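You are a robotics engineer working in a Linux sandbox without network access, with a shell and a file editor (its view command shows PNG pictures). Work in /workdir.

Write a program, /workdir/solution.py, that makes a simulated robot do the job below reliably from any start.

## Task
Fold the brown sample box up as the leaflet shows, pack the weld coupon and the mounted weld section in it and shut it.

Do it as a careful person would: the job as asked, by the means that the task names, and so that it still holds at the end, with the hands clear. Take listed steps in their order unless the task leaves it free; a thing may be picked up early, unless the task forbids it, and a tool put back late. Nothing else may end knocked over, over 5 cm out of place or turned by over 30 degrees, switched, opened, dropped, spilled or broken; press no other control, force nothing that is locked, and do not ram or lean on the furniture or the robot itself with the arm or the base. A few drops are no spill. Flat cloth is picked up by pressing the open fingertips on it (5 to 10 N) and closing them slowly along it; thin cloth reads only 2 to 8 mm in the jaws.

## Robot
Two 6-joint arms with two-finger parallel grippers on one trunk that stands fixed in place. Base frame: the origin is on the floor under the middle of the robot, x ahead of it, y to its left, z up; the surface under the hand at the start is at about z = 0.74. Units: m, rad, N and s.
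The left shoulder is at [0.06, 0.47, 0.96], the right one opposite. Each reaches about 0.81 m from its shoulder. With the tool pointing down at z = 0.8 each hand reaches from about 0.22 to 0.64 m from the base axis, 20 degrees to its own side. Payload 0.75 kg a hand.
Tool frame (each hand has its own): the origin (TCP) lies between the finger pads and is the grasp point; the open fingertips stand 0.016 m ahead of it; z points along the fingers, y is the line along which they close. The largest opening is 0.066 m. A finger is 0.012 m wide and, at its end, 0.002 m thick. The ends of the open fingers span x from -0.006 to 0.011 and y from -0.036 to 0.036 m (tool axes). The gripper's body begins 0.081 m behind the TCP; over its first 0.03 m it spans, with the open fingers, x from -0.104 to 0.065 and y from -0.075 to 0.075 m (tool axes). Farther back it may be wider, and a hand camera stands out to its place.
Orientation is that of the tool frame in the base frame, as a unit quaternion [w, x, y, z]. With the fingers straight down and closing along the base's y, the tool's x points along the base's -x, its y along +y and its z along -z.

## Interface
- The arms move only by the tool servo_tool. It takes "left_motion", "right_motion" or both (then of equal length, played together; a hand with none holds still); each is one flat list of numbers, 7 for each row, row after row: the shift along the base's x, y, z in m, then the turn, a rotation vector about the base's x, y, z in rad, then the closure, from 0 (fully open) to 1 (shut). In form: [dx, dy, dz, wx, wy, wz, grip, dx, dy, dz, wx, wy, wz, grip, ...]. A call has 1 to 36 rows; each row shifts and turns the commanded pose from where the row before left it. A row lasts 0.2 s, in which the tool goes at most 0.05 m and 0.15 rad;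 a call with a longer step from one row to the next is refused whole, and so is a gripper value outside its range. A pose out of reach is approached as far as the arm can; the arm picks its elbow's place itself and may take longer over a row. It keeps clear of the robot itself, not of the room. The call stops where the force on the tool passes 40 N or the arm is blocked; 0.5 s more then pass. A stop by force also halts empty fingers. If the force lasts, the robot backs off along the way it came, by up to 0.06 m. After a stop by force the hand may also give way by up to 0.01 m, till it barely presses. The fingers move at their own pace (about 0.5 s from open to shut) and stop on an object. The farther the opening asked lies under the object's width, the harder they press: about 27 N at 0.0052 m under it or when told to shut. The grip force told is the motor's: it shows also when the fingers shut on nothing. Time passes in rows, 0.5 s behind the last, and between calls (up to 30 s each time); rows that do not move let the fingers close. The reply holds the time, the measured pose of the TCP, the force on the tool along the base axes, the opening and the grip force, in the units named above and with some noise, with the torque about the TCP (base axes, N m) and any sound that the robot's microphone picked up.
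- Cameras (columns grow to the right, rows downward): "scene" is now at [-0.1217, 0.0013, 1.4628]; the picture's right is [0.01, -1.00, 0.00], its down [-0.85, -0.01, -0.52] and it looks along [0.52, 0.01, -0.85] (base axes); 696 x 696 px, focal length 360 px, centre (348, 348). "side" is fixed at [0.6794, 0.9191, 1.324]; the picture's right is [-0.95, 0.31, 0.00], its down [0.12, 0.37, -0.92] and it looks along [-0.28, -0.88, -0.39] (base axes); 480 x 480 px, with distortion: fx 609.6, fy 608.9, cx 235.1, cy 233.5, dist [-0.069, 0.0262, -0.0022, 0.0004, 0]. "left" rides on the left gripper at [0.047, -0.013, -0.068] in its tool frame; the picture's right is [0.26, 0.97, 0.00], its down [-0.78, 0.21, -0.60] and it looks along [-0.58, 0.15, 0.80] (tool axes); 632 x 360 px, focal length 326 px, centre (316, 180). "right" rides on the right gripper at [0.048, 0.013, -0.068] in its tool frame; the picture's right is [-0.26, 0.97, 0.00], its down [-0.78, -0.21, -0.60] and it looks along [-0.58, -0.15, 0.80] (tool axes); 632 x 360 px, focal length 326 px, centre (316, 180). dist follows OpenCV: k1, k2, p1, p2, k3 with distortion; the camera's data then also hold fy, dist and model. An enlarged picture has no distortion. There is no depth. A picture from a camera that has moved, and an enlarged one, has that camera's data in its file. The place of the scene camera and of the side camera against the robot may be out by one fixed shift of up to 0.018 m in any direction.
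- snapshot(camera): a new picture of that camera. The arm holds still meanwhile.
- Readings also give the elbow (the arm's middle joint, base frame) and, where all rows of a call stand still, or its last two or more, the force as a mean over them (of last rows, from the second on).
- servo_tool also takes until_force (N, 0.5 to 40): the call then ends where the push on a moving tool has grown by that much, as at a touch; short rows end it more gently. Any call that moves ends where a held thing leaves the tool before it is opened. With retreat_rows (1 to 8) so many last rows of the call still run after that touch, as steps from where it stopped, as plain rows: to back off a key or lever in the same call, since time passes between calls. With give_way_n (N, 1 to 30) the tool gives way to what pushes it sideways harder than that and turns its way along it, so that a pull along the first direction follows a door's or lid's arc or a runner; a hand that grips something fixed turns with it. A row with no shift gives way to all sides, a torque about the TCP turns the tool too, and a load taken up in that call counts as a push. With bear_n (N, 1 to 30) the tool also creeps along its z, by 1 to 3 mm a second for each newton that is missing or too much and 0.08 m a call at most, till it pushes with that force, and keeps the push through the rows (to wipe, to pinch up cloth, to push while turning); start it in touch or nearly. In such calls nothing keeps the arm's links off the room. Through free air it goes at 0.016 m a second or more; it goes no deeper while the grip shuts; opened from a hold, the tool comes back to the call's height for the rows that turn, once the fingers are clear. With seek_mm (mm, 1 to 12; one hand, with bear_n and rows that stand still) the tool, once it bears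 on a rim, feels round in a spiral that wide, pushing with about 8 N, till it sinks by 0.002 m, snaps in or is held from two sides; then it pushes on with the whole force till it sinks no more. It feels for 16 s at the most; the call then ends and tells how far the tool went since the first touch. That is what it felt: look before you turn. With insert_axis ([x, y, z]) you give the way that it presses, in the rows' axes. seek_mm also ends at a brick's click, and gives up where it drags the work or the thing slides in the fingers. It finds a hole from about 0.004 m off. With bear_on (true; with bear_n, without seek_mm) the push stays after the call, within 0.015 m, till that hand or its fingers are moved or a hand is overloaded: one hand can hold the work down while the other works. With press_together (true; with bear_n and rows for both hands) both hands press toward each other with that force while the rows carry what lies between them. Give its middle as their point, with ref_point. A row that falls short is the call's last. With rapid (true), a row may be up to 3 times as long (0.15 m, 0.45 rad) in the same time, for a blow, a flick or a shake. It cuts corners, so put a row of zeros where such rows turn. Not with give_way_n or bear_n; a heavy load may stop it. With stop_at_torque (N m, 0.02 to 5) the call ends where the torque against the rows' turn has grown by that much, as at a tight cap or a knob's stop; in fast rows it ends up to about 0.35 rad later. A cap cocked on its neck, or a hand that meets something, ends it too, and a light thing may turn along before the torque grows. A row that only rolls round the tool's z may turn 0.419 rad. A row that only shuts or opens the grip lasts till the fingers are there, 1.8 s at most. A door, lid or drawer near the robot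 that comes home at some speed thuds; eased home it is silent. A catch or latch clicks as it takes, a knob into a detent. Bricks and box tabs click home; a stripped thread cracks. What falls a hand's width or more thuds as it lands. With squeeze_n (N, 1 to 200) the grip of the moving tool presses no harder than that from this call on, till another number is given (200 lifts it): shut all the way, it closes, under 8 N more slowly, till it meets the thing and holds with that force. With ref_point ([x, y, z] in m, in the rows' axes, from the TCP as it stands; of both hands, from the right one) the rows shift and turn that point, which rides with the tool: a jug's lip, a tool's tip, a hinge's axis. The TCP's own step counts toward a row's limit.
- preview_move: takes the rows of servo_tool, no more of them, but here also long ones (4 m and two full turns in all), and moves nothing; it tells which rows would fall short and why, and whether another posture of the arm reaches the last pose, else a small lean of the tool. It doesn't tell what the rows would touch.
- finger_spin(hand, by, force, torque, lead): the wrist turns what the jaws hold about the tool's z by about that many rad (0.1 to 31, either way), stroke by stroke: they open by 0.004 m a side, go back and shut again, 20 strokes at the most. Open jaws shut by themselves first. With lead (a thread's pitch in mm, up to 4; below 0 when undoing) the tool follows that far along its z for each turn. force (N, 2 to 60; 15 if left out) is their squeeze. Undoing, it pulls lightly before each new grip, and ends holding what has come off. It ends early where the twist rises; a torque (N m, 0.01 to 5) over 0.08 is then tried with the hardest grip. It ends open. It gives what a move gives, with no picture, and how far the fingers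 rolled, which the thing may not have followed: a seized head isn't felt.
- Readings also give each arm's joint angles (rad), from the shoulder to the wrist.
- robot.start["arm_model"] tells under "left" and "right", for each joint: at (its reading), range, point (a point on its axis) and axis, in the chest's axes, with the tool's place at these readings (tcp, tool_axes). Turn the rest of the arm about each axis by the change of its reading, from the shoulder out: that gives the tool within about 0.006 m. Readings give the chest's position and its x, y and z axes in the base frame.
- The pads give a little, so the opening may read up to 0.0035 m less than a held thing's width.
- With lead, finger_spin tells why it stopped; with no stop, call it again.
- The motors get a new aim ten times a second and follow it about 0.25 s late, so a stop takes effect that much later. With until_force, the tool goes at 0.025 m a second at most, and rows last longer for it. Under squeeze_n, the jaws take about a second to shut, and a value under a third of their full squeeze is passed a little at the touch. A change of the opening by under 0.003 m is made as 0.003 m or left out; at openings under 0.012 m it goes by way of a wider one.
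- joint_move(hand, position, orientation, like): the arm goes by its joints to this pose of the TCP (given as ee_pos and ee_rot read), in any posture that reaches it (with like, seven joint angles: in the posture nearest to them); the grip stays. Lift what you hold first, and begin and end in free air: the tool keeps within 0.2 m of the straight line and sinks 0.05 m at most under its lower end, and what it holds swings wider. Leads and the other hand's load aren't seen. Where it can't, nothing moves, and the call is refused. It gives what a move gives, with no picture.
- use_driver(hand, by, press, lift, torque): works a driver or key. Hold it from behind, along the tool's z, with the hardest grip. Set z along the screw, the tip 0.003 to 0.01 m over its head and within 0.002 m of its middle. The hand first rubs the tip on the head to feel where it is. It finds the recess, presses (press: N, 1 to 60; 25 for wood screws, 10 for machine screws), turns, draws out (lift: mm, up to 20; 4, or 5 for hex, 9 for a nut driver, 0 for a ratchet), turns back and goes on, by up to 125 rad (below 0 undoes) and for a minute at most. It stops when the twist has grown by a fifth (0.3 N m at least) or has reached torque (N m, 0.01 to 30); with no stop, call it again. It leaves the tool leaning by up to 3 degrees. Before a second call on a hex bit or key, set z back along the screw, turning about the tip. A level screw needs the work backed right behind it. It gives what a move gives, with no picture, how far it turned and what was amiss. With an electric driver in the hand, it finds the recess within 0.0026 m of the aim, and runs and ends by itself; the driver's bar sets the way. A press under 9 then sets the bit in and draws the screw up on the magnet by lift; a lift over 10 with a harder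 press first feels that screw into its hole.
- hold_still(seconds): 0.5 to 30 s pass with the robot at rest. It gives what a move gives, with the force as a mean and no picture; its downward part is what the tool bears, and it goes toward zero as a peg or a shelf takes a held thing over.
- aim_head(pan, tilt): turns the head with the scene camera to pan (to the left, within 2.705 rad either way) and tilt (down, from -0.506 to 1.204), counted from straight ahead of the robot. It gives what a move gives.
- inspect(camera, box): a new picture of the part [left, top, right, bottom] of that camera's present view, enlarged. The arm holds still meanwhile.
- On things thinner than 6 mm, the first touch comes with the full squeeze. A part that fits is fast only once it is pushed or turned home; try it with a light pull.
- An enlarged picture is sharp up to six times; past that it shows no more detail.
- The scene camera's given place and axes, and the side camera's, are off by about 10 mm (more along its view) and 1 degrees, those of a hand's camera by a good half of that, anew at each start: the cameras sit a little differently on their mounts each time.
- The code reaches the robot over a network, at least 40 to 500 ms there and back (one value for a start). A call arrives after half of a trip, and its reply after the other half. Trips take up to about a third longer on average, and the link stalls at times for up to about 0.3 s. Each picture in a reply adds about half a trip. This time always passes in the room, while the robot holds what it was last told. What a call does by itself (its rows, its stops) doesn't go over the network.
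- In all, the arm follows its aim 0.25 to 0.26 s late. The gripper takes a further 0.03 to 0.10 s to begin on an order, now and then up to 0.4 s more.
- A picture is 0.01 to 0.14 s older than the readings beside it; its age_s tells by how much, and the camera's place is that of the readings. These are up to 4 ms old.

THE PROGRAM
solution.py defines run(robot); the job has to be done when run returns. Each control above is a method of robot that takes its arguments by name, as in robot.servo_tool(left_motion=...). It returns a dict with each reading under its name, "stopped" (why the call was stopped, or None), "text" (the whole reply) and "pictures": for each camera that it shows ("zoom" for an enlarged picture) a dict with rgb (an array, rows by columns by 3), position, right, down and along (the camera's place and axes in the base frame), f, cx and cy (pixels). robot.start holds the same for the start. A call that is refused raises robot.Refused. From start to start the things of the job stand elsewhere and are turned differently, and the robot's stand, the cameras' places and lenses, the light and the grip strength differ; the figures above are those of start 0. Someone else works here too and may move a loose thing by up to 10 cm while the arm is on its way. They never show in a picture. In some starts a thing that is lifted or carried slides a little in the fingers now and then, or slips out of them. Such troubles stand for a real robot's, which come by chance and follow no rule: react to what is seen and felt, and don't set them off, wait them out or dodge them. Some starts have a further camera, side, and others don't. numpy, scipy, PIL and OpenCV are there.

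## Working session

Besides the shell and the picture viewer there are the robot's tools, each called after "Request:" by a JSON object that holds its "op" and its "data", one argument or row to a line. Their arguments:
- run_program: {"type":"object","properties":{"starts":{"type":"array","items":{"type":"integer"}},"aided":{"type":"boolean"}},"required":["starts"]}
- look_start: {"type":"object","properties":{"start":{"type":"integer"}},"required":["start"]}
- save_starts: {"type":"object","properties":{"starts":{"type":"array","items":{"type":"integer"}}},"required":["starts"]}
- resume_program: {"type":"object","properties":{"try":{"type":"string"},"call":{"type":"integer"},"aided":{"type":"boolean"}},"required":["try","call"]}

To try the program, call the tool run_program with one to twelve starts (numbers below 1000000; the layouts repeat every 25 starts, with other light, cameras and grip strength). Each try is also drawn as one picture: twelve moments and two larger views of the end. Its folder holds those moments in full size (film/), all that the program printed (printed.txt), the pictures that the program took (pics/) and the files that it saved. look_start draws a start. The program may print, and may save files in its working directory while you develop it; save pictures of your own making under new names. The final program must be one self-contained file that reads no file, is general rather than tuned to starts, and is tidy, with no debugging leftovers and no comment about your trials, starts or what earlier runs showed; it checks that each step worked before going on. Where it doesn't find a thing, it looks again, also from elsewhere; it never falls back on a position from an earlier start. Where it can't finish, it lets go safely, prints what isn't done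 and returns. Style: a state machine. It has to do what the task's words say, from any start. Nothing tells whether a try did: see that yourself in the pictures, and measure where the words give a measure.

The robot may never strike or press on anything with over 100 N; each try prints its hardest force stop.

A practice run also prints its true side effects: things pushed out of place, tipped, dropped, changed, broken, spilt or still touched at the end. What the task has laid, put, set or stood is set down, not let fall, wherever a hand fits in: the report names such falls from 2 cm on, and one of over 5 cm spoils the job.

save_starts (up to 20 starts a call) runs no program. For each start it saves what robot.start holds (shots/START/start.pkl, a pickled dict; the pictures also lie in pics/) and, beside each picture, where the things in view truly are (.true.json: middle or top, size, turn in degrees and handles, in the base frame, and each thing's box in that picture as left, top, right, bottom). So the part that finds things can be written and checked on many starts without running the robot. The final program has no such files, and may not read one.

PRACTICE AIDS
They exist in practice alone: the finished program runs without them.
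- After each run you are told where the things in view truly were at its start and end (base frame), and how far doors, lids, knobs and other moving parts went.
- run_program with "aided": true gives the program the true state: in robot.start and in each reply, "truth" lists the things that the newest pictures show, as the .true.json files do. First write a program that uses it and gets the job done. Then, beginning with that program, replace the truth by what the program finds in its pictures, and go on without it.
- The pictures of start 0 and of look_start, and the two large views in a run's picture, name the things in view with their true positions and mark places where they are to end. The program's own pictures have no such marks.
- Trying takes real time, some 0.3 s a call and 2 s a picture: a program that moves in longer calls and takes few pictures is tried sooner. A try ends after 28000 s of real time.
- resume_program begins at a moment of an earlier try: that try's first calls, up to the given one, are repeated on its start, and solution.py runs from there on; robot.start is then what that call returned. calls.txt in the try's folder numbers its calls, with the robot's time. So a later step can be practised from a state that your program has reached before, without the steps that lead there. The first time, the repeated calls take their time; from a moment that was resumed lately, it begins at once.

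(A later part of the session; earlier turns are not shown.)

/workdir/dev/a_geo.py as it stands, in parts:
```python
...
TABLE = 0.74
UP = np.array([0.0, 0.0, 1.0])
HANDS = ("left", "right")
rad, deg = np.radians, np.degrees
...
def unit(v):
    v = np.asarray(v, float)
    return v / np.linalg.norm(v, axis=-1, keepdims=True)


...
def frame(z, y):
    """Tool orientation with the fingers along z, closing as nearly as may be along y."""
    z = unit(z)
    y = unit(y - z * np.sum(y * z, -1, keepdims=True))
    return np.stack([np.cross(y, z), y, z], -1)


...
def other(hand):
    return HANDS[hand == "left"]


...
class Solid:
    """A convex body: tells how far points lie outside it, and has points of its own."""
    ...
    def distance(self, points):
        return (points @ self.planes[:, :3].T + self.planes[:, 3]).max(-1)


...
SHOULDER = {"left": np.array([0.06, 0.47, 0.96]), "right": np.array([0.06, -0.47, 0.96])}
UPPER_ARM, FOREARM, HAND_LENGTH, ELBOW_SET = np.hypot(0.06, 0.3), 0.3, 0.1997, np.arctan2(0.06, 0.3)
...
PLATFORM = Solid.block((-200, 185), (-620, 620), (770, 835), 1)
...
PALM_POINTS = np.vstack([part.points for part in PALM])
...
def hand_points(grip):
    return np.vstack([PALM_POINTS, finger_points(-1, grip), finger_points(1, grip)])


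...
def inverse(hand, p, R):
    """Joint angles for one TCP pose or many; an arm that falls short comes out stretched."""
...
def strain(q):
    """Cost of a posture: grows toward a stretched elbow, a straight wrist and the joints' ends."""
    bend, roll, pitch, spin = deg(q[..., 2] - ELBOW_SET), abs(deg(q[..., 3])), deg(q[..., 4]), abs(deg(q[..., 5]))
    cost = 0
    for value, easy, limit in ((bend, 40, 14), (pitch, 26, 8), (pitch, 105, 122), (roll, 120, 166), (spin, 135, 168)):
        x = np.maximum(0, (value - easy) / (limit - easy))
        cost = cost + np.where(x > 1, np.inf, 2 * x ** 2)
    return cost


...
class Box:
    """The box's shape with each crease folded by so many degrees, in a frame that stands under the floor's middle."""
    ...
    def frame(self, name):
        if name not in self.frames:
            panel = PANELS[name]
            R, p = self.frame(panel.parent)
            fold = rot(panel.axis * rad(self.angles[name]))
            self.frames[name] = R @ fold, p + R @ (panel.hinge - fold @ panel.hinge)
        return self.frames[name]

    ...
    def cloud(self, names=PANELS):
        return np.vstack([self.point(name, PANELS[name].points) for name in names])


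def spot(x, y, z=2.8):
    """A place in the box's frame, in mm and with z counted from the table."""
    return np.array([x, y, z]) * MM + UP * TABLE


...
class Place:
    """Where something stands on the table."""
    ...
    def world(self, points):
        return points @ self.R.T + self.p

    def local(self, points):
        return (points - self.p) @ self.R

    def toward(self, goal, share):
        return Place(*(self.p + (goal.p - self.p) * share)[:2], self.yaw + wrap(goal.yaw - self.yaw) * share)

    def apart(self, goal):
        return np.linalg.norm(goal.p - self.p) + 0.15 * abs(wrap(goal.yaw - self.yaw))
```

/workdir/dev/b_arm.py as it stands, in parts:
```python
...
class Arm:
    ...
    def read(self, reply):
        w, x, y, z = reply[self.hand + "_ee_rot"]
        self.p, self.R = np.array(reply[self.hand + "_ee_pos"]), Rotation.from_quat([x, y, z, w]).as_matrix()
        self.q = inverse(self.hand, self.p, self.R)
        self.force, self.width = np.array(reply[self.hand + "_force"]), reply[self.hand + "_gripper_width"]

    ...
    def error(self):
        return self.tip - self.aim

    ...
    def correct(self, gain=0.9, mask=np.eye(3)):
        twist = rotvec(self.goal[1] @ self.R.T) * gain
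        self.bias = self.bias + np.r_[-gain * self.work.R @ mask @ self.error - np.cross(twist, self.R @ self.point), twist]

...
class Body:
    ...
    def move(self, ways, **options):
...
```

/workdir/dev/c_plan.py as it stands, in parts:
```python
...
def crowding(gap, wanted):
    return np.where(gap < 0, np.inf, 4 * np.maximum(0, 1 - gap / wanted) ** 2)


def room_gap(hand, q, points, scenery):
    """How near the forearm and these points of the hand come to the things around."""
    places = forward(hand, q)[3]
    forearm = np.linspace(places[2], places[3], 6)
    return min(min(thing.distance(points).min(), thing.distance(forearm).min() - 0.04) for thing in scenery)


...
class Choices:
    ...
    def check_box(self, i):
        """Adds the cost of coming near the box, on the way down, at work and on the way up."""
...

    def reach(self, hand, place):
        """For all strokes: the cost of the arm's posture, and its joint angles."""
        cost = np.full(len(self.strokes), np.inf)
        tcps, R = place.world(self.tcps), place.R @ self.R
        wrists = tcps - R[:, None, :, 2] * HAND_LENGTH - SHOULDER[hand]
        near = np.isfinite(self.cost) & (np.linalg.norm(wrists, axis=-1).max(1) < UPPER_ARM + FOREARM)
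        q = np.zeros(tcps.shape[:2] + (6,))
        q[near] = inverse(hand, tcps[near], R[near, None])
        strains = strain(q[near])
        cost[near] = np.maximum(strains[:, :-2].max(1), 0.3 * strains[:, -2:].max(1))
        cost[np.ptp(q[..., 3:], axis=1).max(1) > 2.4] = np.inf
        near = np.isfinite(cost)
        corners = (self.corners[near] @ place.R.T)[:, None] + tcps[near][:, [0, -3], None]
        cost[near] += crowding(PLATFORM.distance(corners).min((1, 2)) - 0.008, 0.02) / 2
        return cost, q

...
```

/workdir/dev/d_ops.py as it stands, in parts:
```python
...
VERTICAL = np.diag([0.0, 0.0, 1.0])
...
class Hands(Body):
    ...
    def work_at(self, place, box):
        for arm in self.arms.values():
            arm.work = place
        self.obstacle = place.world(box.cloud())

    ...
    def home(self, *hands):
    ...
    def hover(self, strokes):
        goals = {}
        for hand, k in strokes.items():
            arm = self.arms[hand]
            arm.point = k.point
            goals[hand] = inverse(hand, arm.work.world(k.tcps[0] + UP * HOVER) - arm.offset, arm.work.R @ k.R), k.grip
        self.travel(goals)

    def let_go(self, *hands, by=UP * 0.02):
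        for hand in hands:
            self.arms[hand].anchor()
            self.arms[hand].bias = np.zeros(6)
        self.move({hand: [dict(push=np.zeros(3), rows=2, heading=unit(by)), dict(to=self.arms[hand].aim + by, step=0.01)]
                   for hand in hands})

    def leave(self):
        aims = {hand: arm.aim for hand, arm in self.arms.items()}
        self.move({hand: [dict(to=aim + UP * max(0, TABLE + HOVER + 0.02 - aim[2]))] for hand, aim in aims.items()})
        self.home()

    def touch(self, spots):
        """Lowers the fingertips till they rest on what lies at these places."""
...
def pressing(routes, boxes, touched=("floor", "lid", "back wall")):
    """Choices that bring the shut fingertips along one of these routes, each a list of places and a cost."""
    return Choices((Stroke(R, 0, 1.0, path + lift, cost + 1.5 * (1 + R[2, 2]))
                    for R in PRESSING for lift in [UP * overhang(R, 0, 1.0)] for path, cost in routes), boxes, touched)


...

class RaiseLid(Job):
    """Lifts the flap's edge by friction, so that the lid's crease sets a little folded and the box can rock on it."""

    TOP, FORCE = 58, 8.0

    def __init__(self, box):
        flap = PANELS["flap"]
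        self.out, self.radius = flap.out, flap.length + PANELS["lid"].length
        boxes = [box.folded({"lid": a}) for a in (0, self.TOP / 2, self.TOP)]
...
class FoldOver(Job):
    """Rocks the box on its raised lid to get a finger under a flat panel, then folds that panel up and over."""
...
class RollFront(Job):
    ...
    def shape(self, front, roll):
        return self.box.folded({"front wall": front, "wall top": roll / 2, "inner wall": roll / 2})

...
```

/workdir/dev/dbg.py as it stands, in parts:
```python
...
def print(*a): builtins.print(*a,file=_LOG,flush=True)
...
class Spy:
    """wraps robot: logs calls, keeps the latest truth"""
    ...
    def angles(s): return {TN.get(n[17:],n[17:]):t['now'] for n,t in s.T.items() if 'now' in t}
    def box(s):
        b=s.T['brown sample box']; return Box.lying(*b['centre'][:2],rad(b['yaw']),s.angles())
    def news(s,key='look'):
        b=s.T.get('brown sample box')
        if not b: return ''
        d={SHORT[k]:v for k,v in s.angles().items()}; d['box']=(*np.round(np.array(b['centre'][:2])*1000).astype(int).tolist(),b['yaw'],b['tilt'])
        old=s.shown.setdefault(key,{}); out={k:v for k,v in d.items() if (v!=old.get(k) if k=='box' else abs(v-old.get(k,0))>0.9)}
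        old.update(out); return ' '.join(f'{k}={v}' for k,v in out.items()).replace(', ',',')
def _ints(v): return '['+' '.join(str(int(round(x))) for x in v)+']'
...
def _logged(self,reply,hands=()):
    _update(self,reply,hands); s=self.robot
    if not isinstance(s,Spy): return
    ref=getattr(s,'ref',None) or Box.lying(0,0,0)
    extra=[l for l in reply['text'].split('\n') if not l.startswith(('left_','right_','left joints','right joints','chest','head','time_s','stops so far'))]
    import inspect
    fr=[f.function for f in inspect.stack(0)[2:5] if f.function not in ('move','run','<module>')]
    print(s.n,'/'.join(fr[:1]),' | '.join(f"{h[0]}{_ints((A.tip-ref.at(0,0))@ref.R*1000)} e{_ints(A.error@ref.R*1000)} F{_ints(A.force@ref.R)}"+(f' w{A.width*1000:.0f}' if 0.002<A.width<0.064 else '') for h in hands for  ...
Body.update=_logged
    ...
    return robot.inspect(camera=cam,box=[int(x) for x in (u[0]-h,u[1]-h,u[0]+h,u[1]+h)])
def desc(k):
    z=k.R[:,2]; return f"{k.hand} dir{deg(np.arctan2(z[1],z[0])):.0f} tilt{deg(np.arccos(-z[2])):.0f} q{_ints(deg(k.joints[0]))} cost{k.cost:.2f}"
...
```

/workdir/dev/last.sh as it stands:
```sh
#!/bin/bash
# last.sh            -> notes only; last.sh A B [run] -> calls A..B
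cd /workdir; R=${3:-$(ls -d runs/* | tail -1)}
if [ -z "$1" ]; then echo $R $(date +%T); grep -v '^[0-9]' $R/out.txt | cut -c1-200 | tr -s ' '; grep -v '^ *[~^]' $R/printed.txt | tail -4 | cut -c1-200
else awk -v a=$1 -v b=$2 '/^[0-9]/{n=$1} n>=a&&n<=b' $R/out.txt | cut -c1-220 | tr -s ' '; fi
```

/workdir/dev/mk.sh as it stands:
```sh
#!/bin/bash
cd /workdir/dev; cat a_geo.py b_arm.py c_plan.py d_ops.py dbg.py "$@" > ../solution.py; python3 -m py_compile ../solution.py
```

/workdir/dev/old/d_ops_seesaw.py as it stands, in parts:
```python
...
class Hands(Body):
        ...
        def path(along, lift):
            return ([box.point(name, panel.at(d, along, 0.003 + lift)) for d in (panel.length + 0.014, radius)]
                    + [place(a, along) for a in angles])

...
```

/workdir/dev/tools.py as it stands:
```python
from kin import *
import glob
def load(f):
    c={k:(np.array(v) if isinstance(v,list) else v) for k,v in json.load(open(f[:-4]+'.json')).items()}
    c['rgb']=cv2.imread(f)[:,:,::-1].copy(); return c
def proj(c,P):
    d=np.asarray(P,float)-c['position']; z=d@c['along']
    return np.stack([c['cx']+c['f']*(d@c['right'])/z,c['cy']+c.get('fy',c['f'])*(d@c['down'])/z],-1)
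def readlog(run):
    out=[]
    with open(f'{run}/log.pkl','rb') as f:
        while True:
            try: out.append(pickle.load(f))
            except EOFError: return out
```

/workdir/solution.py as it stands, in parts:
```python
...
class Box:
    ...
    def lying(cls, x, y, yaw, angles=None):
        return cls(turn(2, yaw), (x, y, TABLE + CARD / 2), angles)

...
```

View /tmp/a.png

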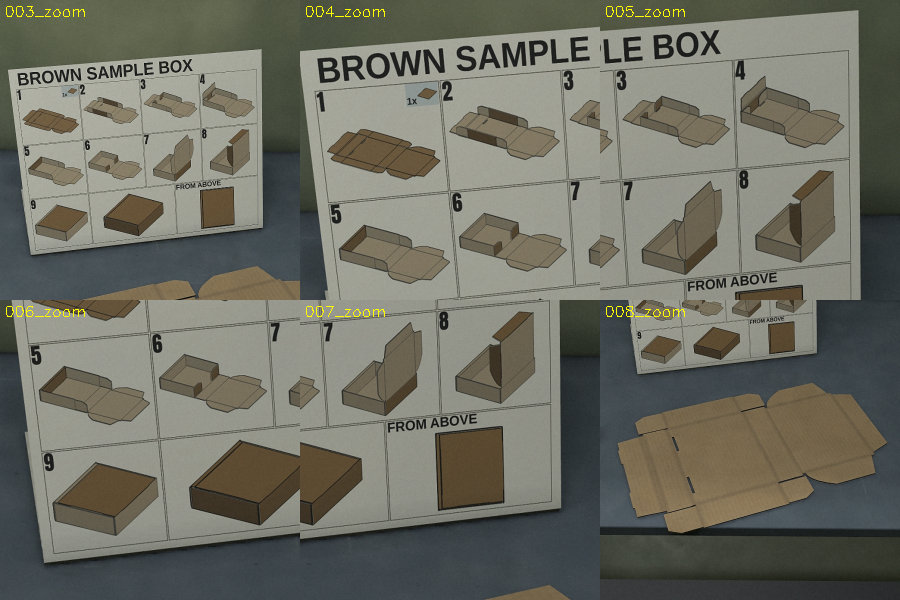

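```bash
cd /workdir/dev; python3 - <<'E'
import re
s=open('c_plan.py').read()
a=s.index('    def reach(self, hand, place):'); 
s=s[:a]+'''    def reach(self, hand, places):
        """For all strokes, with the box at each of these places in turn: the cost of the arm's posture, and its joint angles."""
        cost = np.full(len(self.strokes), np.inf)
        tcps = np.stack([place.world(self.tcps) for place in places], 1)
        turns = np.array([place.R for place in places])
        R = (turns @ self.R[:, None])[:, :, None]
        wrists = tcps - R[..., 2] * HAND_LENGTH - SHOULDER[hand]
        near = np.isfinite(self.cost) & (np.linalg.norm(wrists, axis=-1).max((1, 2)) < UPPER_ARM + FOREARM)
        q = np.zeros(tcps.shape[:3] + (6,))
        q[near] = inverse(hand, tcps[near], R[near])
        strains = strain(q[near]).max(1)
        cost[near] = np.maximum(strains[:, :-2].max(1), 0.3 * strains[:, -2:].max(1))
        cost[np.ptp(q[..., 3:], axis=(1, 2)).max(1) > 2.4] = np.inf
        near = np.isfinite(cost)
        corners = (self.corners[near, None] @ turns.transpose(0, 2, 1))[:, :, None] + tcps[near][:, :, [0, -3], None]
        cost[near] += crowding(PLATFORM.distance(corners).min((1, 2, 3)) - 0.008, 0.02) / 2
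        return cost, q

    def shortlist(self, hand, places, scenery, count):
        """The cheapest strokes that keep clear of the box and the things around, each with its cost."""
        reach, joints = self.reach(hand, places)
        order, kept = np.argsort(reach + self.cost), []
        for i in order[:8 * count]:
            if not np.isfinite(reach[i] + self.cost[i]):
                break
            if not self.checked[i]:
                self.check_box(i)
            if np.isfinite(self.cost[i]):
                k = self.strokes[i]
                points = hand_points(k.grip) @ k.R.T
                gap = min(room_gap(hand, joints[i, n, j], place.world(points + k.tcps[j]), scenery)
                          for n, place in enumerate(places) for j in {0, len(k.tcps) // 2, len(k.tcps) - 1})
                cost = reach[i] + self.cost[i] + crowding(gap - 0.008, 0.025)
                if np.isfinite(cost):
                    kept.append((float(cost), i))
                    if sum(c <= reach[i] + self.cost[i] + 0.3 for c, _ in kept) >= count:
                        break
        return sorted(kept)[:count]


class Plan:
    def __init__(self, cost=np.inf, hand=None, worker=None, holder=None):
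        self.cost, self.hand, self.worker, self.holder = cost, hand, worker, holder


class Job:
    """A piece of work for a working hand and a holding hand, planned in the box's frame."""

    def __init__(self, workers, holders):
        self.workers, self.holders, self.gaps = workers, holders, {}

    def bound(self, place):
        """A quick guess at the cost with the box standing here, never too high."""
        def least(choices, hand):
            return (choices.reach(hand, [place])[0] + choices.cost).min()

        costs = {hand: least(self.workers, hand) for hand in HANDS}
        return min(cost + least(self.holders, other(hand)) if cost < 8 else np.inf for hand, cost in costs.items())

    def plan(self, scenery, *places):
        """The best pair of strokes; the cost is infinite where there is no way."""
        best = Plan()
        for hand in HANDS:
            workers = self.workers.shortlist(hand, places, scenery, 14)
            holders = self.holders.shortlist(other(hand), places, scenery, 50) if workers else []
            for cost, i, j in sorted((a + b, i, j) for a, i in workers for b, j in holders):
                if cost >= best.cost:
                    break
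                worker, holder = self.workers.strokes[i], self.holders.strokes[j]
                if (i, j) not in self.gaps:
                    self.gaps[i, j] = float(crowding(worker.gap(holder) - 0.015, 0.03))
                if cost + self.gaps[i, j] < best.cost:
                    best = Plan(cost + self.gaps[i, j], hand, worker, holder)
        return best

    def best_place(self, scenery, choices):
        """Of these places, each with a cost of its own, the one where the job goes best, and the two costs together."""
        best = (np.inf, None)
        for bound, extra, i in sorted((self.bound(place) + extra, extra, i) for i, (place, extra) in enumerate(choices))[:40]:
            if bound >= best[0] - 0.2:
                break
            place = choices[i][0]
            if self.bound(place) + extra < best[0] - 0.2:
                best = min(best, (self.plan(scenery, place).cost + extra, place), key=lambda b: b[0])
        return best
'''
open('c_plan.py','w').write(s)

s=open('d_ops.py').read()
s=s.replace('''class RaiseLid(Job):''','''class Drag(Job):
    """Slides the box over the table under the fingertips of both hands."""

    def __init__(self, box):
        front = [(np.array([spot(x, y)]), (y + 55) / 60) for x in (-40, 0, 40) for y in (-55, -35)]
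        ys = (106,) if box.angles["lid"] > 5 else (106, 170, 230)
        rear = [(np.array([spot(x, y)]), (ys[-1] - y) / 100) for x in (-40, 0, 40) for y in ys]
        super().__init__(pressing(front, [box]), pressing(rear, [box]))

    def perform(self, hands, hand, worker, holder, goal):
        strokes, start = {hand: worker, other(hand): holder}, hands.arms[hand].work
        hands.touch({h: k.path[0] for h, k in strokes.items()})
        hands.move({h: [dict(push=-10 * UP, rows=3)] for h in HANDS})
        spots = {h: hands.arms[h].tip for h in HANDS}
        steps = [start.toward(goal, share) for share in np.linspace(0, 1, 2 + int(start.apart(goal) / 0.03))]
        ways = {h: [] for h in HANDS}
        for a, b in zip(steps, steps[1:]):
            for h, at in spots.items():
                before, after = start.local(a.world(at)), start.local(b.world(at))
                ways[h].append(dict(to=after, R=start.R.T @ b.R @ strokes[h].R, rows=3, push=-10 * UP + 3 * unit(after - before)))
        hands.move(ways)
        for h in HANDS:
            hands.arms[h].correct(0.8, np.eye(3) - VERTICAL)
        hands.move({h: [dict(rows=3)] for h in HANDS})
        hands.let_go(*HANDS)


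class RaiseLid(Job):''')
open('d_ops.py','w').write(s)

s=open('dbg.py').read()
s=s.replace('''        b=s.T['brown sample box']; return Box.lying(*b['centre'][:2],rad(b['yaw']),s.angles())''','''        b=s.T['brown sample box']; return Place(*b['centre'][:2],rad(b['yaw'])),Box(s.angles())
    def things(s):
        out={}
        for n in ('weld coupon','mounted weld section','sample box leaflet'):
            if n in s.T:
                t=s.T[n]; P=Place(*t['centre'][:2],rad(t['yaw'])); h=np.array(t['size'])/2
                out[n]=Solid([P.world(np.array([a*h[0],b*h[1],t['centre'][2]+c*h[2]])) for a in(-1,1) for b in(-1,1) for c in(-1,1)],1)
        return out''')
s=s.replace('''    ref=getattr(s,'ref',None) or Box.lying(0,0,0)\n''','')
s=s.replace('''{_ints((A.tip-ref.at(0,0))@ref.R*1000)} e{_ints(A.error@ref.R*1000)} F{_ints(A.force@ref.R)}''','''{_ints((A.tip-UP*TABLE)*1000)} e{_ints(A.error*1000)} F{_ints(A.force@A.work.R)}''')
s=s[:s.index('def desc(k):')]+'''def desc(hand,k,place):
    z=k.R[:,2]; return f"{hand[0]} dir{deg(np.arctan2(z[1],z[0])):.0f} tilt{deg(np.arccos(-z[2])):.0f} q{_ints(deg(inverse(hand,place.world(k.tcps[0]),place.R@k.R)))}"
def pl(P): return f"({P.p[0]*1000:.0f},{P.p[1]*1000:.0f},{deg(P.yaw)%360:.0f})"
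import os
if os.environ.get('FAKE'): Hands.meet_edge=lambda s,*a: None
'''
open('dbg.py','w').write(s)
E
cat > x_common.py <<'E'

def look(b):
    b.robot.snapshot(camera='scene'); print('  look',b.robot.n,b.robot.news())
    b.things=b.robot.things(); b.scenery=[PLATFORM,*b.things.values()]
    b.place,b.box=b.robot.box()
def fits(b,P):
    pts=P.world(b.box.cloud()[::3])
    return min(t.distance(pts).min() for t in b.scenery)>0.012
def execute(b,job,plan,*a):
    print('  do',b.robot.n,type(job).__name__,getattr(job,'name',''),f'{plan.cost:.1f}',desc(plan.hand,plan.worker,b.place),'|',desc(other(plan.hand),plan.holder,b.place))
    b.work_at(b.place,b.box)
    try:
        b.hover({plan.hand:plan.worker,other(plan.hand):plan.holder})
        job.perform(b,plan.hand,plan.worker,plan.holder,*a)
    except Trouble as e:
        print('TROUBLE',b.robot.n,e); b.let_go(*HANDS)
    b.leave(); look(b)
def drag(b,goal):
    job=Drag(b.box)
    for share in (1,0.5,0.25):
        G=b.place.toward(goal,share); plan=job.plan(b.scenery,b.place,b.place.toward(G,0.5),G)
        if plan.cost<6: return execute(b,job,plan,G)
    print('NO DRAG')
GRID=[Place(x,y,rad(a)) for x in np.arange(0.32,0.55,0.04) for y in np.arange(-0.18,0.17,0.05) for a in range(105,256,15)]
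def attempt(b,make,*a,good=1.6):
    for k in range(4):
        t=time.process_time(); job=make(b.box,*a); plan=job.plan(b.scenery,b.place)
        if plan.cost>good:
            c,P=job.best_place(b.scenery,[(P,0.5+2*b.place.apart(P)) for P in GRID if fits(b,P)])
            print(f'  here {plan.cost:.1f} best {c:.1f}',P and pl(P),f'{time.process_time()-t:.0f}s')
            if c<plan.cost-0.3*k and k<3: drag(b,P); continue
        if plan.cost<8: execute(b,job,plan)
        else: print('NO WAY',make.__name__,a)
        return
def begin(robot):
    b=Hands(Spy(robot)); b.home(); look(b); return b
E
cat > e13.py <<'E'
def run(robot):
    b=begin(robot); A=lambda n:b.box.angles[n]
    if A('lid')<12: attempt(b,RaiseLid)
    if A('lid')<12: return
    for n in ('right side','left side'):
        if A(n)<70: attempt(b,FoldOver,n,146)
        if A(n)<70: return
    for n in ('right front ear','left front ear'):
        if A(n)<70: attempt(b,FoldEar,n,148)
        if A(n)<70: return
    if A('front wall')<30: attempt(b,FoldOver,'front wall',88,3)
    if A('front wall')<30: return
    attempt(b,RollFront)
E
./mk.sh x_common.py e13.py && time python3 fake.py 10 && cat /tmp/fake/out.txt | grep -v '^[0-9]'
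```

```text
  look 2 box=(433,-84,180.0,0)
  here 2.2 best 0.9 (360,20,180) 1s
  do 2 Drag  0.1 l dir90 tilt15 q[-53 56 58 -11 54 -47] | r dir0 tilt0 q[21 36 98 0 46 -129]
  look 17 
  here 2.2 best 0.9 (360,20,180) 1s
  do 17 Drag  0.1 l dir90 tilt15 q[-53 56 58 -11 54 -47] | r dir0 tilt0 q[21 36 98 0 46 -129]
  look 32 
  here 2.2 best 0.9 (360,20,180) 1s
  do 32 Drag  0.1 l dir90 tilt15 q[-53 56 58 -11 54 -47] | r dir0 tilt0 q[21 36 98 0 46 -129]
  look 47 
  here 2.2 best 0.9 (360,20,180) 1s
  do 47 RaiseLid  2.2 r dir-90 tilt12 q[8 28 114 20 38 -8] | l dir120 tilt42 q[-65 72 35 6 31 89]
TROUBLE 61 the lid's edge slipped off the fingertip
  look 65 
real	0m8.932s
user	0m8.506s
sys	0m0.316s
```

```bash
cd /workdir/dev; sed -i "s/attempt(b,RaiseLid)/attempt(b,RaiseLid,good=2.5)/" e13.py; ./mk.sh x_common.py e13.py
```

```text
(no output)
```

Request:
{"op": "run_program", "data": {
  "starts": [10],
  "aided": true
}}

```text
start 10: the program ran to its end; ended at 47 s after 28 calls; force stops 0; side effects: none; picture: runs/023_start10/film.png
truly, at the start (base frame, m): brown sample box middle [0.433, -0.084, 0.741], turned 180.0 degrees; weld coupon middle [0.434, 0.28, 0.749], turned 43.0 degrees; brown sample box inside top [0.433, -0.085, 0.743], turned 180.0 degrees; mounted weld section middle [0.581, 0.296, 0.749], turned -99.0 degrees; brown sample box right side middle [0.317, -0.084, 0.741], turned to 0.0 degrees (shut 90.0, open 0.0); brown sample box right back ear middle [0.318, -0.189, 0.741], turned to 0.0 degrees (shut 90.0, open 0.0); brown sample box right front ear middle [0.318, 0.024, 0.741], turned to -0.0 degrees (shut 90.0, open 0.0); brown sample box back wall middle [0.433, -0.19, 0.741], turned to -0.0 degrees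 (shut 90.0, open 0.0); brown sample box front wall middle [0.433, 0.022, 0.741], turned to -0.0 degrees (shut 90.0, open 0.0); brown sample box wall top middle [0.433, 0.049, 0.741], turned to -0.0 degrees (shut 90.0, open 0.0); brown sample box inner wall middle [0.433, 0.076, 0.741], turned to 0.0 degrees (shut 90.0, open 0.0); brown sample box right lid wing middle [0.328, -0.293, 0.741], turned to 0.0 degrees (shut 90.0, open 0.0); brown sample box left side middle [0.549, -0.084, 0.741], turned to 0.0 degrees (shut 90.0, open 0.0); brown sample box lid middle [0.433, -0.29, 0.741], turned to 0.0 degrees (shut 90.0, open 0.0); brown sample box left back ear middle [0.549, -0.189, 0.741], turned to 0.0 degrees (shut 90.0, open 0.0); brown sample box left front ear middle [0.549, 0.024, 0.741], turned to -0.0 degrees (shut 90.0, open 0.0)
truly, at the end (base frame, m): brown sample box middle [0.427, -0.075, 0.741], turned -179.0 degrees; weld coupon middle [0.434, 0.28, 0.749], turned 43.0 degrees; brown sample box inside top [0.427, -0.077, 0.743], turned -179.0 degrees; mounted weld section middle [0.581, 0.296, 0.749], turned -99.0 degrees; brown sample box right lid wing middle [0.323, -0.286, 0.742], turned to 0.1 degrees (shut 90.0, open 0.0); brown sample box lid flap middle [0.43, -0.378, 0.742], turned to 1.1 degrees (shut 90.0, open 0.0); brown sample box lid middle [0.429, -0.282, 0.741], turned to -0.0 degrees (shut 90.0, open 0.0); brown sample box right back ear middle [0.312, -0.182, 0.742], turned to 0.1 degrees (shut 90.0, open 0.0); brown sample box back wall middle [0.428, -0.181, 0.741], turned to 0.0 degrees (shut 90.0, open 0.0); brown sample box left lid wing middle [0.534, -0.284, 0.742], turned to 0.1 degrees (shut 90.0, open 0.0)
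truly, parts that move: brown sample box right side turns from 90 (shut) to 0 (open) degrees: 0 at the start, 0 to 0.1 on the way, 0.1 at the end; brown sample box right back ear turns from 90 (shut) to 0 (open) degrees: 0 at the start, 0 to 0.1 on the way, 0.1 at the end; brown sample box right front ear turns from 90 (shut) to 0 (open) degrees: -0 at the start, -0 to -0 on the way, -0 at the end; brown sample box back wall turns from 90 (shut) to 0 (open) degrees: -0 at the start, -0 to -0 on the way, 0 at the end; brown sample box front wall turns from 90 (shut) to 0 (open) degrees: -0 at the start, -0 to -0 on the way, 0 at the end; brown sample box wall top turns from 90 (shut) to 0 (open) degrees: -0 at the start, -0 to -0 on the way, -0 at the end; brown sample box inner wall turns from 90 (shut) to 0 (open) degrees: 0 at the start, 0 to 0 on the way, 0 at the end; brown sample box right lid wing turns from 90 (shut) to 0 (open) degrees: 0 at the start, 0 to 0.1 on the way, 0.1 at the end
```

```bash
/workdir/dev/last.sh
```

```text
runs/023_start10 00:49:18
 look 3 box=(433,-84,180.0,0)
 do 3 RaiseLid 2.2 r dir-90 tilt12 q[8 28 114 20 38 -8] | l dir120 tilt42 q[-65 72 35 6 31 89]
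TROUBLE 23 the lid's edge slipped off the fingertip
 look 28 fl=1.1 box=(427,-75,-179.0,0)
```

```bash
/workdir/dev/last.sh 4 25; echo; /workdir/dev/last.sh 20 50 runs/022_start10 | grep -n -i 'lift\|edge\|raise' | head -20
```

```text
4 travel r[1 321 100] e[1 -1 0] F[3 1 2] | l[50 104 105] e[5 1 1] F[5 -9 2] 
5 touch l[49 103 14] e[4 0 1] F[3 -9 2] 
6 settle l[44 101 14] e[-1 -2 1] F[5 -11 3] 
7 touch l[44 101 14] e[-1 -2 7] F[4 -10 2] left hand out of reach, approached as far as the arm can: row 1 (row 1: joint 2 at its end (1 is at the shoulder); short by 0.004 m and 0.0 rad)
8 touch l[44 103 12] e[-1 0 9] F[-2 4 0] 
9 touch l[45 102 9] e[0 -1 9] F[-1 4 1] 
10 touch l[45 101 9] e[0 -2 12] F[-2 3 0] left hand out of reach, approached as far as the arm can: row 1 (row 1: joint 2 at its end (1 is at the shoulder); short by 0.004 m and 0.0 rad)
11 press l[48 92 1] e[3 -11 -8] F[-2 2 10] box=(432,-81,180.0,0) left hand out of reach, approached as far as the arm can: row 3 (row 3: joint 2 at its end (1 is at the shoulder); short by 0.024 m and 0.052 rad)
12 touch r[1 329 8] e[1 -1 -1] F[0 0 2] 
13 settle r[2 330 7] e[2 -1 -1] F[2 0 1] box=(432,-80,180.0,0) 
14 touch r[1 330 3] e[1 0 1] F[1 1 2] 
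15 touch r[1 330 1] e[1 0 1] F[4 0 6] 
16 touch r[1 330 1] e[1 0 4] F[8 1 12] box=(431,-80,180.0,0) 
17 meet_edge r[1 330 1] e[1 0 0] F[-4 0 -2] 
18 meet_edge r[0 327 1] e[-1 -2 1] F[2 0 0] | l[48 92 1] e[3 -11 -8] F[-1 1 10] 
19 meet_edge r[1 321 2] e[0 -4 1] F[4 1 1] | l[48 92 1] e[3 -11 -8] F[-3 2 11] 
20 meet_edge r[1 319 2] e[0 -1 2] F[4 3 1] | l[48 91 1] e[3 -12 -8] F[2 -9 11] 
21 meet_edge r[-1 318 2] e[-2 1 2] F[4 8 2] | l[48 91 1] e[3 -12 -8] F[0 -2 11] box=(431,-79,-180.0,0) 
22 meet_edge r[-2 318 2] e[-3 1 2] F[3 10 2] | l[48 91 1] e[3 -12 -8] F[2 -10 13] box=(430,-79,-180.0,0) 
23 perform r[2 293 51] e[3 -19 0] F[0 -1 -4] fl=1.2 box=(429,-78,-179.0,0) 
TROUBLE 23 the lid's edge slipped off the fingertip
24 let_go l[47 96 56] e[-1 4 35] F[-5 10 -4] | r[2 291 71] e[0 -1 0] F[0 -1 -4] box=(427,-75,-179.0,0) 
25 leave l[47 96 154] e[-2 5 34] F[0 0 -4] | r[2 292 120] e[1 -1 0] F[0 0 -3] 

29:46 meet_edge r[1 331 2] e[1 0 0] F[-1 0 -3] 
30:47 meet_edge r[0 331 3] e[-1 2 0] F[1 7 7] | l[-2 103 1] e[-2 0 0] F[-6 2 25] 
31:48 meet_edge r[0 327 3] e[-1 -2 1] F[1 4 1] | l[-2 103 1] e[-2 0 0] F[-1 0 25] 
32:49 meet_edge r[0 322 4] e[-1 -4 2] F[3 5 1] | l[-2 103 1] e[-2 0 0] F[-2 0 24] 
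33:50 meet_edge r[0 321 3] e[-1 1 1] F[2 13 8] | l[-2 102 1] e[-2 -1 0] F[2 -3 23] 
```

```bash
cd /workdir; python3 - <<'E'
import pickle,numpy as np
s=pickle.load(open('shots/10/start.pkl','rb'))
for h in ('left','right'):
    m=s['arm_model'][h]
    J=m['joints'] if 'joints' in m else m
    for j in J: print(h,round(j['at'],3),np.degrees(j['range']).round(0),j['axis'])
import sys; sys.path.insert(0,'dev')
exec(open('dev/a_geo.py').read())
from tools import readlog
L=readlog('runs/023_start10')
for i in (4,7,11):
    r=L[i]; w,x,y,z=r['left_ee_rot']; R=Rotation.from_quat([x,y,z,w]).as_matrix()
    print(np.degrees(r['left_joint angles']).round(1),np.degrees(inverse('left',np.array(r['left_ee_pos']),R)).round(1))
E
```

```text
Traceback (most recent call last):
  File "<stdin>", line 6, in <module>
TypeError: string indices must be integers, not 'str'
```

```bash
cd /workdir; python3 - <<'E'
import pickle,numpy as np
s=pickle.load(open('shots/10/start.pkl','rb'))
m=s['arm_model']['left']
for k,v in m.items(): print(k,np.round(np.degrees(v),0).tolist() if k=='range' else v)
import sys; sys.path.insert(0,'dev')
exec(open('dev/a_geo.py').read())
import tools
L=tools.readlog('runs/023_start10')
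for i in (4,7,11):
    r=L[i]; w,x,y,z=r['left_ee_rot']; R=Rotation.from_quat([x,y,z,w]).as_matrix()
    print(np.degrees(r['left_joint angles']).round(1),np.degrees(inverse('left',np.array(r['left_ee_pos']),R)).round(1))
E
```

```text
at [0.50457, 0.12078, 0.0, 1.41651, 0.00035, 1.62054, 0.50213]
range [[-175.0, 175.0], [-104.0, 70.0], [0.0, 0.0], [2.0, 178.0], [-175.0, 175.0], [-105.0, 126.0], [-175.0, 175.0]]
point [[0.06, 0.47, -0.048], [0.06, 0.47, 0.0], [0.06, 0.47, 0.0], [0.1434, 0.424, 0.2906], [0.3183, 0.3273, 0.2973], [0.4058, 0.279, 0.3007], [0.4043, 0.2798, 0.196]]
axis [[0.0, 0.0, -1.0], [0.4835, 0.8753, 0.0], [0.0, 0.0, 0.0], [0.4835, 0.8753, 0.0], [-0.8749, 0.4832, -0.0335], [0.4835, 0.8753, -0.0003], [0.0144, -0.0076, 0.9999]]
slides [False, False, False, False, False, False, False]
tcp [0.403, 0.2805, 0.101]
tool_axes [[-0.9999, 0.0017, 0.0136], [0.0019, 1.0, 0.0075], [-0.0136, 0.0076, -0.9999]]
[ 65.   61.7   0.   36.8  -5.1  39.9 -90.5] [-64.9  61.6  36.8   5.   39.9  90.6]
[ 64.4  70.6   0.   36.8  -5.6  30.8 -89.9] [-64.4  70.6  36.8   5.7  30.8  89.7]
[ 64.3  69.4   0.   41.4  -6.1  28.3 -89.2] [-64.3  69.2  41.7   5.9  28.3  89.2]
```

```bash
cd /workdir/dev; python3 - <<'E'
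s=open('a_geo.py').read()
s=s.replace("""    for value, easy, limit in ((bend, 40, 14), (pitch, 26, 8), (pitch, 105, 122), (roll, 120, 166), (spin, 135, 168)):""","""    for value, easy, limit in ((deg(q[..., 1]), 58, 66), (bend, 40, 14), (pitch, 26, 8), (pitch, 105, 122),
                               (roll, 120, 166), (spin, 135, 168)):""")
open('a_geo.py','w').write(s)
E
sed -i "s/attempt(b,RaiseLid,good=2.5)/attempt(b,RaiseLid)/" e13.py; ./mk.sh x_common.py e13.py
```

```text
(no output)
```

Request:
{"op": "run_program", "data": {
  "starts": [10],
  "aided": true
}}

```text
start 10: the program ran to its end; ended at 268 s after 88 calls; force stops 0; side effects: none; picture: runs/024_start10/film.png
truly, at the start (base frame, m): brown sample box middle [0.433, -0.084, 0.741], turned 180.0 degrees; weld coupon middle [0.434, 0.28, 0.749], turned 43.0 degrees; brown sample box inside top [0.433, -0.085, 0.743], turned 180.0 degrees; mounted weld section middle [0.581, 0.296, 0.749], turned -99.0 degrees; brown sample box right side middle [0.317, -0.084, 0.741], turned to 0.0 degrees (shut 90.0, open 0.0); brown sample box right back ear middle [0.318, -0.189, 0.741], turned to 0.0 degrees (shut 90.0, open 0.0); brown sample box right front ear middle [0.318, 0.024, 0.741], turned to -0.0 degrees (shut 90.0, open 0.0); brown sample box back wall middle [0.433, -0.19, 0.741], turned to -0.0 degrees (shut 90.0, open 0.0); brown sample box front wall middle [0.433, 0.022, 0.741], turned to -0.0 degrees (shut 90.0, open 0.0); brown sample box wall top middle [0.433, 0.049, 0.741], turned to -0.0 degrees (shut 90.0, open 0.0); brown sample box inner wall middle [0.433, 0.076, 0.741], turned to 0.0 degrees (shut 90.0, open 0.0); brown sample box right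 lid wing middle [0.328, -0.293, 0.741], turned to 0.0 degrees (shut 90.0, open 0.0); brown sample box left side middle [0.549, -0.084, 0.741], turned to 0.0 degrees (shut 90.0, open 0.0); brown sample box lid middle [0.433, -0.29, 0.741], turned to 0.0 degrees (shut 90.0, open 0.0); brown sample box left back ear middle [0.549, -0.189, 0.741], turned to 0.0 degrees (shut 90.0, open 0.0); brown sample box left front ear middle [0.549, 0.024, 0.741], turned to -0.0 degrees (shut 90.0, open 0.0)
truly, at the end (base frame, m): brown sample box middle [0.52, -0.033, 0.742], turned -178.0 degrees; weld coupon middle [0.434, 0.28, 0.749], turned 43.0 degrees; brown sample box inside top [0.52, -0.034, 0.743], turned -178.0 degrees; mounted weld section middle [0.581, 0.296, 0.749], turned -99.0 degrees; brown sample box right lid wing middle [0.42, -0.239, 0.771], turned to 0.2 degrees (shut 90.0, open 0.0); brown sample box lid flap middle [0.528, -0.323, 0.805], turned to 1.2 degrees (shut 90.0, open 0.0); brown sample box lid middle [0.525, -0.234, 0.77], turned to 21.6 degrees (shut 90.0, open 0.0); brown sample box right back ear middle [0.407, -0.141, 0.742], turned to 0.4 degrees (shut 90.0, open 0.0)
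truly, parts that move: brown sample box right side turns from 90 (shut) to 0 (open) degrees: 0 at the start, 0 to 0.3 on the way, 0.3 at the end; brown sample box right back ear turns from 90 (shut) to 0 (open) degrees: 0 at the start, 0 to 0.4 on the way, 0.4 at the end; brown sample box right front ear turns from 90 (shut) to 0 (open) degrees: -0 at the start, -0 to -0 on the way, 0 at the end; brown sample box back wall turns from 90 (shut) to 0 (open) degrees: -0 at the start, -0.1 to -0 on the way, -0 at the end; brown sample box front wall turns from 90 (shut) to 0 (open) degrees: -0 at the start, -0 to -0 on the way, 0 at the end; brown sample box wall top turns from 90 (shut) to 0 (open) degrees: -0 at the start, -0 to -0 on the way, 0 at the end; brown sample box inner wall turns from 90 (shut) to 0 (open) degrees: 0 at the start, 0 to 0 on the way, -0 at the end; brown sample box right lid wing turns from 90 (shut) to 0 (open) degrees: 0 at the start, 0 to 0.2 on the way, 0.2 at the end
```

```bash
/workdir/dev/last.sh
```

```text
runs/024_start10 00:58:07
 look 3 box=(433,-84,180.0,0)
 here inf best 0.9 (320,20,180) 1s
 do 3 Drag 0.1 l dir90 tilt15 q[-53 56 58 -11 54 -47] | r dir0 tilt0 q[21 36 98 0 46 -129]
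 look 18 box=(336,7,-180.0,0)
 do 18 RaiseLid 0.2 r dir-90 tilt12 q[27 21 129 25 26 5] | l dir90 tilt30 q[-59 54 67 -27 35 -100]
 look 48 lid=22.1 fl=1.2 box=(337,7,-179.0,0)
 here inf best 2.5 (520,-30,180) 52s
 do 48 Drag 0.1 l dir120 tilt15 q[-60 34 104 0 27 -60] | r dir-120 tilt15 q[48 36 99 7 30 -19]
 look 61 box=(512,-26,-176.0,0)
 here 4.3 best 2.1 (520,-30,180) 50s
 do 61 Drag 0.1 l dir120 tilt15 q[-46 55 62 -3 49 -78] | r dir-120 tilt15 q[34 49 73 11 45 -128]
 look 75 box=(519,-32,-178.0,0)
 here inf best 2.1 (520,-30,180) 52s
 do 75 Drag 0.1 l dir120 tilt15 q[-46 57 58 -4 51 -105] | r dir-120 tilt15 q[31 56 58 10 53 53]
 look 88 box=(520,-33,-178.0,0)
 here inf best 2.1 (520,-30,180) 52s
NO WAY FoldOver ('right side', 146)
```

```bash
cd /workdir/dev; cat > /tmp/m1.py <<'E'
import time
src=''.join(open(f'/workdir/dev/{f}.py').read() for f in ('a_geo','b_arm','c_plan','d_ops')); exec(src)
XS=np.arange(0.30,0.55,0.04); YS=np.arange(-0.20,0.21,0.05); YAWS=np.arange(105,256,15)
def ch(c): return '.' if c>=5 else str(int(c))
print(len(PALM_POINTS),len(hand_points(0)))
for n in ('right side','left side'):
    t=time.time(); job=FoldOver(Box({'lid':22}),n,146)
    for C in (job.workers,):
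        for i in range(len(C.strokes)):
            if np.isfinite(C.cost[i]): C.check_box(i)
    print(n,len(job.workers.strokes),np.isfinite(job.workers.cost).sum(),len(job.holders.strokes),f'{time.time()-t:.1f}s', np.sort(job.workers.cost)[[0,10,30,60]].round(1))
    print('     ',*[f'{y:<9}' for y in YAWS])
    for hand in HANDS:
        for lab,C,h in (('W',job.workers,hand),('H',job.holders,other(hand))):
            for x in XS:
                print(f'{lab}{h[0]}{x*100:.0f} ',*[''.join(ch((C.reach(h,[Place(x,y,rad(a))])[0]+C.cost).min()) for y in YS) for a in YAWS])
    break
E
python3 /tmp/m1.py; python3 - <<'E'
import json,glob
for st in range(25):
    L=None
    for f in sorted(glob.glob(f'/workdir/shots/{st}/pics/*.true.json')):
        d=json.load(open(f)); d=d if isinstance(d,list) else d['things']
        for t in d:
            if 'leaflet' in t['name']: L=t
    print(st,L and (L['centre'][:2],L['yaw']),end='; ')
E
```

```text
258 796
right side 132 117 2664 1.2s [0.  0.1 0.3 0.9]
      105       120       135       150       165       180       195       210       225       240       255      
Wl30  000000000 222222222 ......... ......... ......... ......... ......... ......... ......... ........3 .......30
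Wl34  000000000 000000000 222222222 ......... ......... ......... ......... ......... ........2 .......20 .......10
Wl38  000000000 000000000 110000000 ......... ......... ......... ......... ......... ......310 ......310 .......20
Wl42  000000000 000000000 100000000 322221110 ......... ......... ........4 .....4210 .....3100 ......200 .......30
Wl46  100000000 200000000 100000000 100000000 411111111 ..3111111 ...110000 ...420000 .....2000 ......300 .......20
Wl50  .00000000 .00000000 .00000000 .00000000 .00000000 .30000000 ..2000000 ...200000 ....31000 ......100 .......31
Wl54  .10000000 .10000000 .10000000 .10000000 .30000000 ..1000000 ...100000 ...200000 .....1000 ......200 ........1
Hr30  00000013. 00000012. 00000012. 00000001. 000000001 000000000 000000001 000000000 000000001 000000001 00000002.
Hr34  0000001.. 0000001.. 0000000.. 0000000.. 000000002 000000001 000000001 000000001 000000001 00000000. 0000001..
Hr38  0000002.. 0000001.. 00000003. 00000000. 000000002 00000000. 000000001 000000001 00000000. 0000000.. 000001...
Hr42  0000001.. 00000024. 00000013. 00000001. 00000000. 00000001. 00000000. 00000001. 00000001. 0000001.. 00001....
Hr46  0000013.. 0000001.. 00000012. 0000000.. 00000001. 00000001. 00000002. 00000001. 0000000.. 000001... 0001.....
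Hr50  0000012.. 0000001.. 0000001.. 0000001.. 0000000.. 0000001.. 0000001.. 0000000.. 000000... 00012.... 001......
Hr54  0000012.. 000000... 000000... 0000012.. 000000... 0000001.. 0000002.. 000000... 00001.... 002...... 1........
Wr30  1........ ......... ......... ......... ......... ......... ......... ......... ......... 000000000 000000000
Wr34  02....... 13....... ......... ......... ......... ......... ......... ......... 111111111 000000000 000000000
Wr38  003...... 002...... 13....... ......... ......... ......... ......... 444444444 000000000 000000000 000000000
Wr42  003...... 0002..... 0002..... 013...... ......... ......... 4444..... 000000112 000000001 000000000 000000000
Wr46  013...... 0003..... 000014... 0000014.. 00011114. 11111111. 000000002 000000001 000000001 000000002 000000001
Wr50  01....... 0003..... 00001.... 0000003.. 00000003. 00000001. 00000000. 00000000. 00000000. 00000000. 00000000.
Wr54  03....... 0014..... 00003.... 000001... 0000000.. 00000002. 00000001. 00000001. 00000001. 00000001. 00000001.
Hl30  ..1000000 ...100000 ....00000 ....20000 ....30000 .....0000 .....1000 .....1000 .....1000 .....1000 ....10000
Hl34  ..1000000 ...100000 ...410000 ....10000 ....10000 .....0000 .....1000 ......000 .....1000 .....1000 ....10000
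Hl38  ..2000000 ...000000 ...200000 ....00000 ....30000 ......000 ......000 ......000 ......100 ......000 ......000
Hl42  ..1000000 ..2000000 ...200000 ....10000 .....0000 ......000 ......100 ......200 .......10 ......200 ......100
Hl46  ..2000000 ..2000000 ...100000 ....10000 .....1000 ......000 .......10 .......10 .......20 .......21 .......10
Hl50  ..1000000 ...000000 ....00000 .....1000 ......000 .......00 .......20 ........1 ........2 ......... ........2
Hl54  ..2000000 ...000000 ....00000 .....1000 ......200 .......10 ........1 ......... ......... ......... .........
0 ([0.556, -0.446], -137.0); 1 None; 2 None; 3 None; 4 None; 5 None; 6 None; 7 None; 8 None; 9 None; 10 None; 11 None; 12 None; 13 None; 14 None; 15 None; 16 None; 17 ([0.65, -0.361], -114.0); 18 None; 19 None; 20 None; 21 None; 22 None; 23 None; 24 None; 
```

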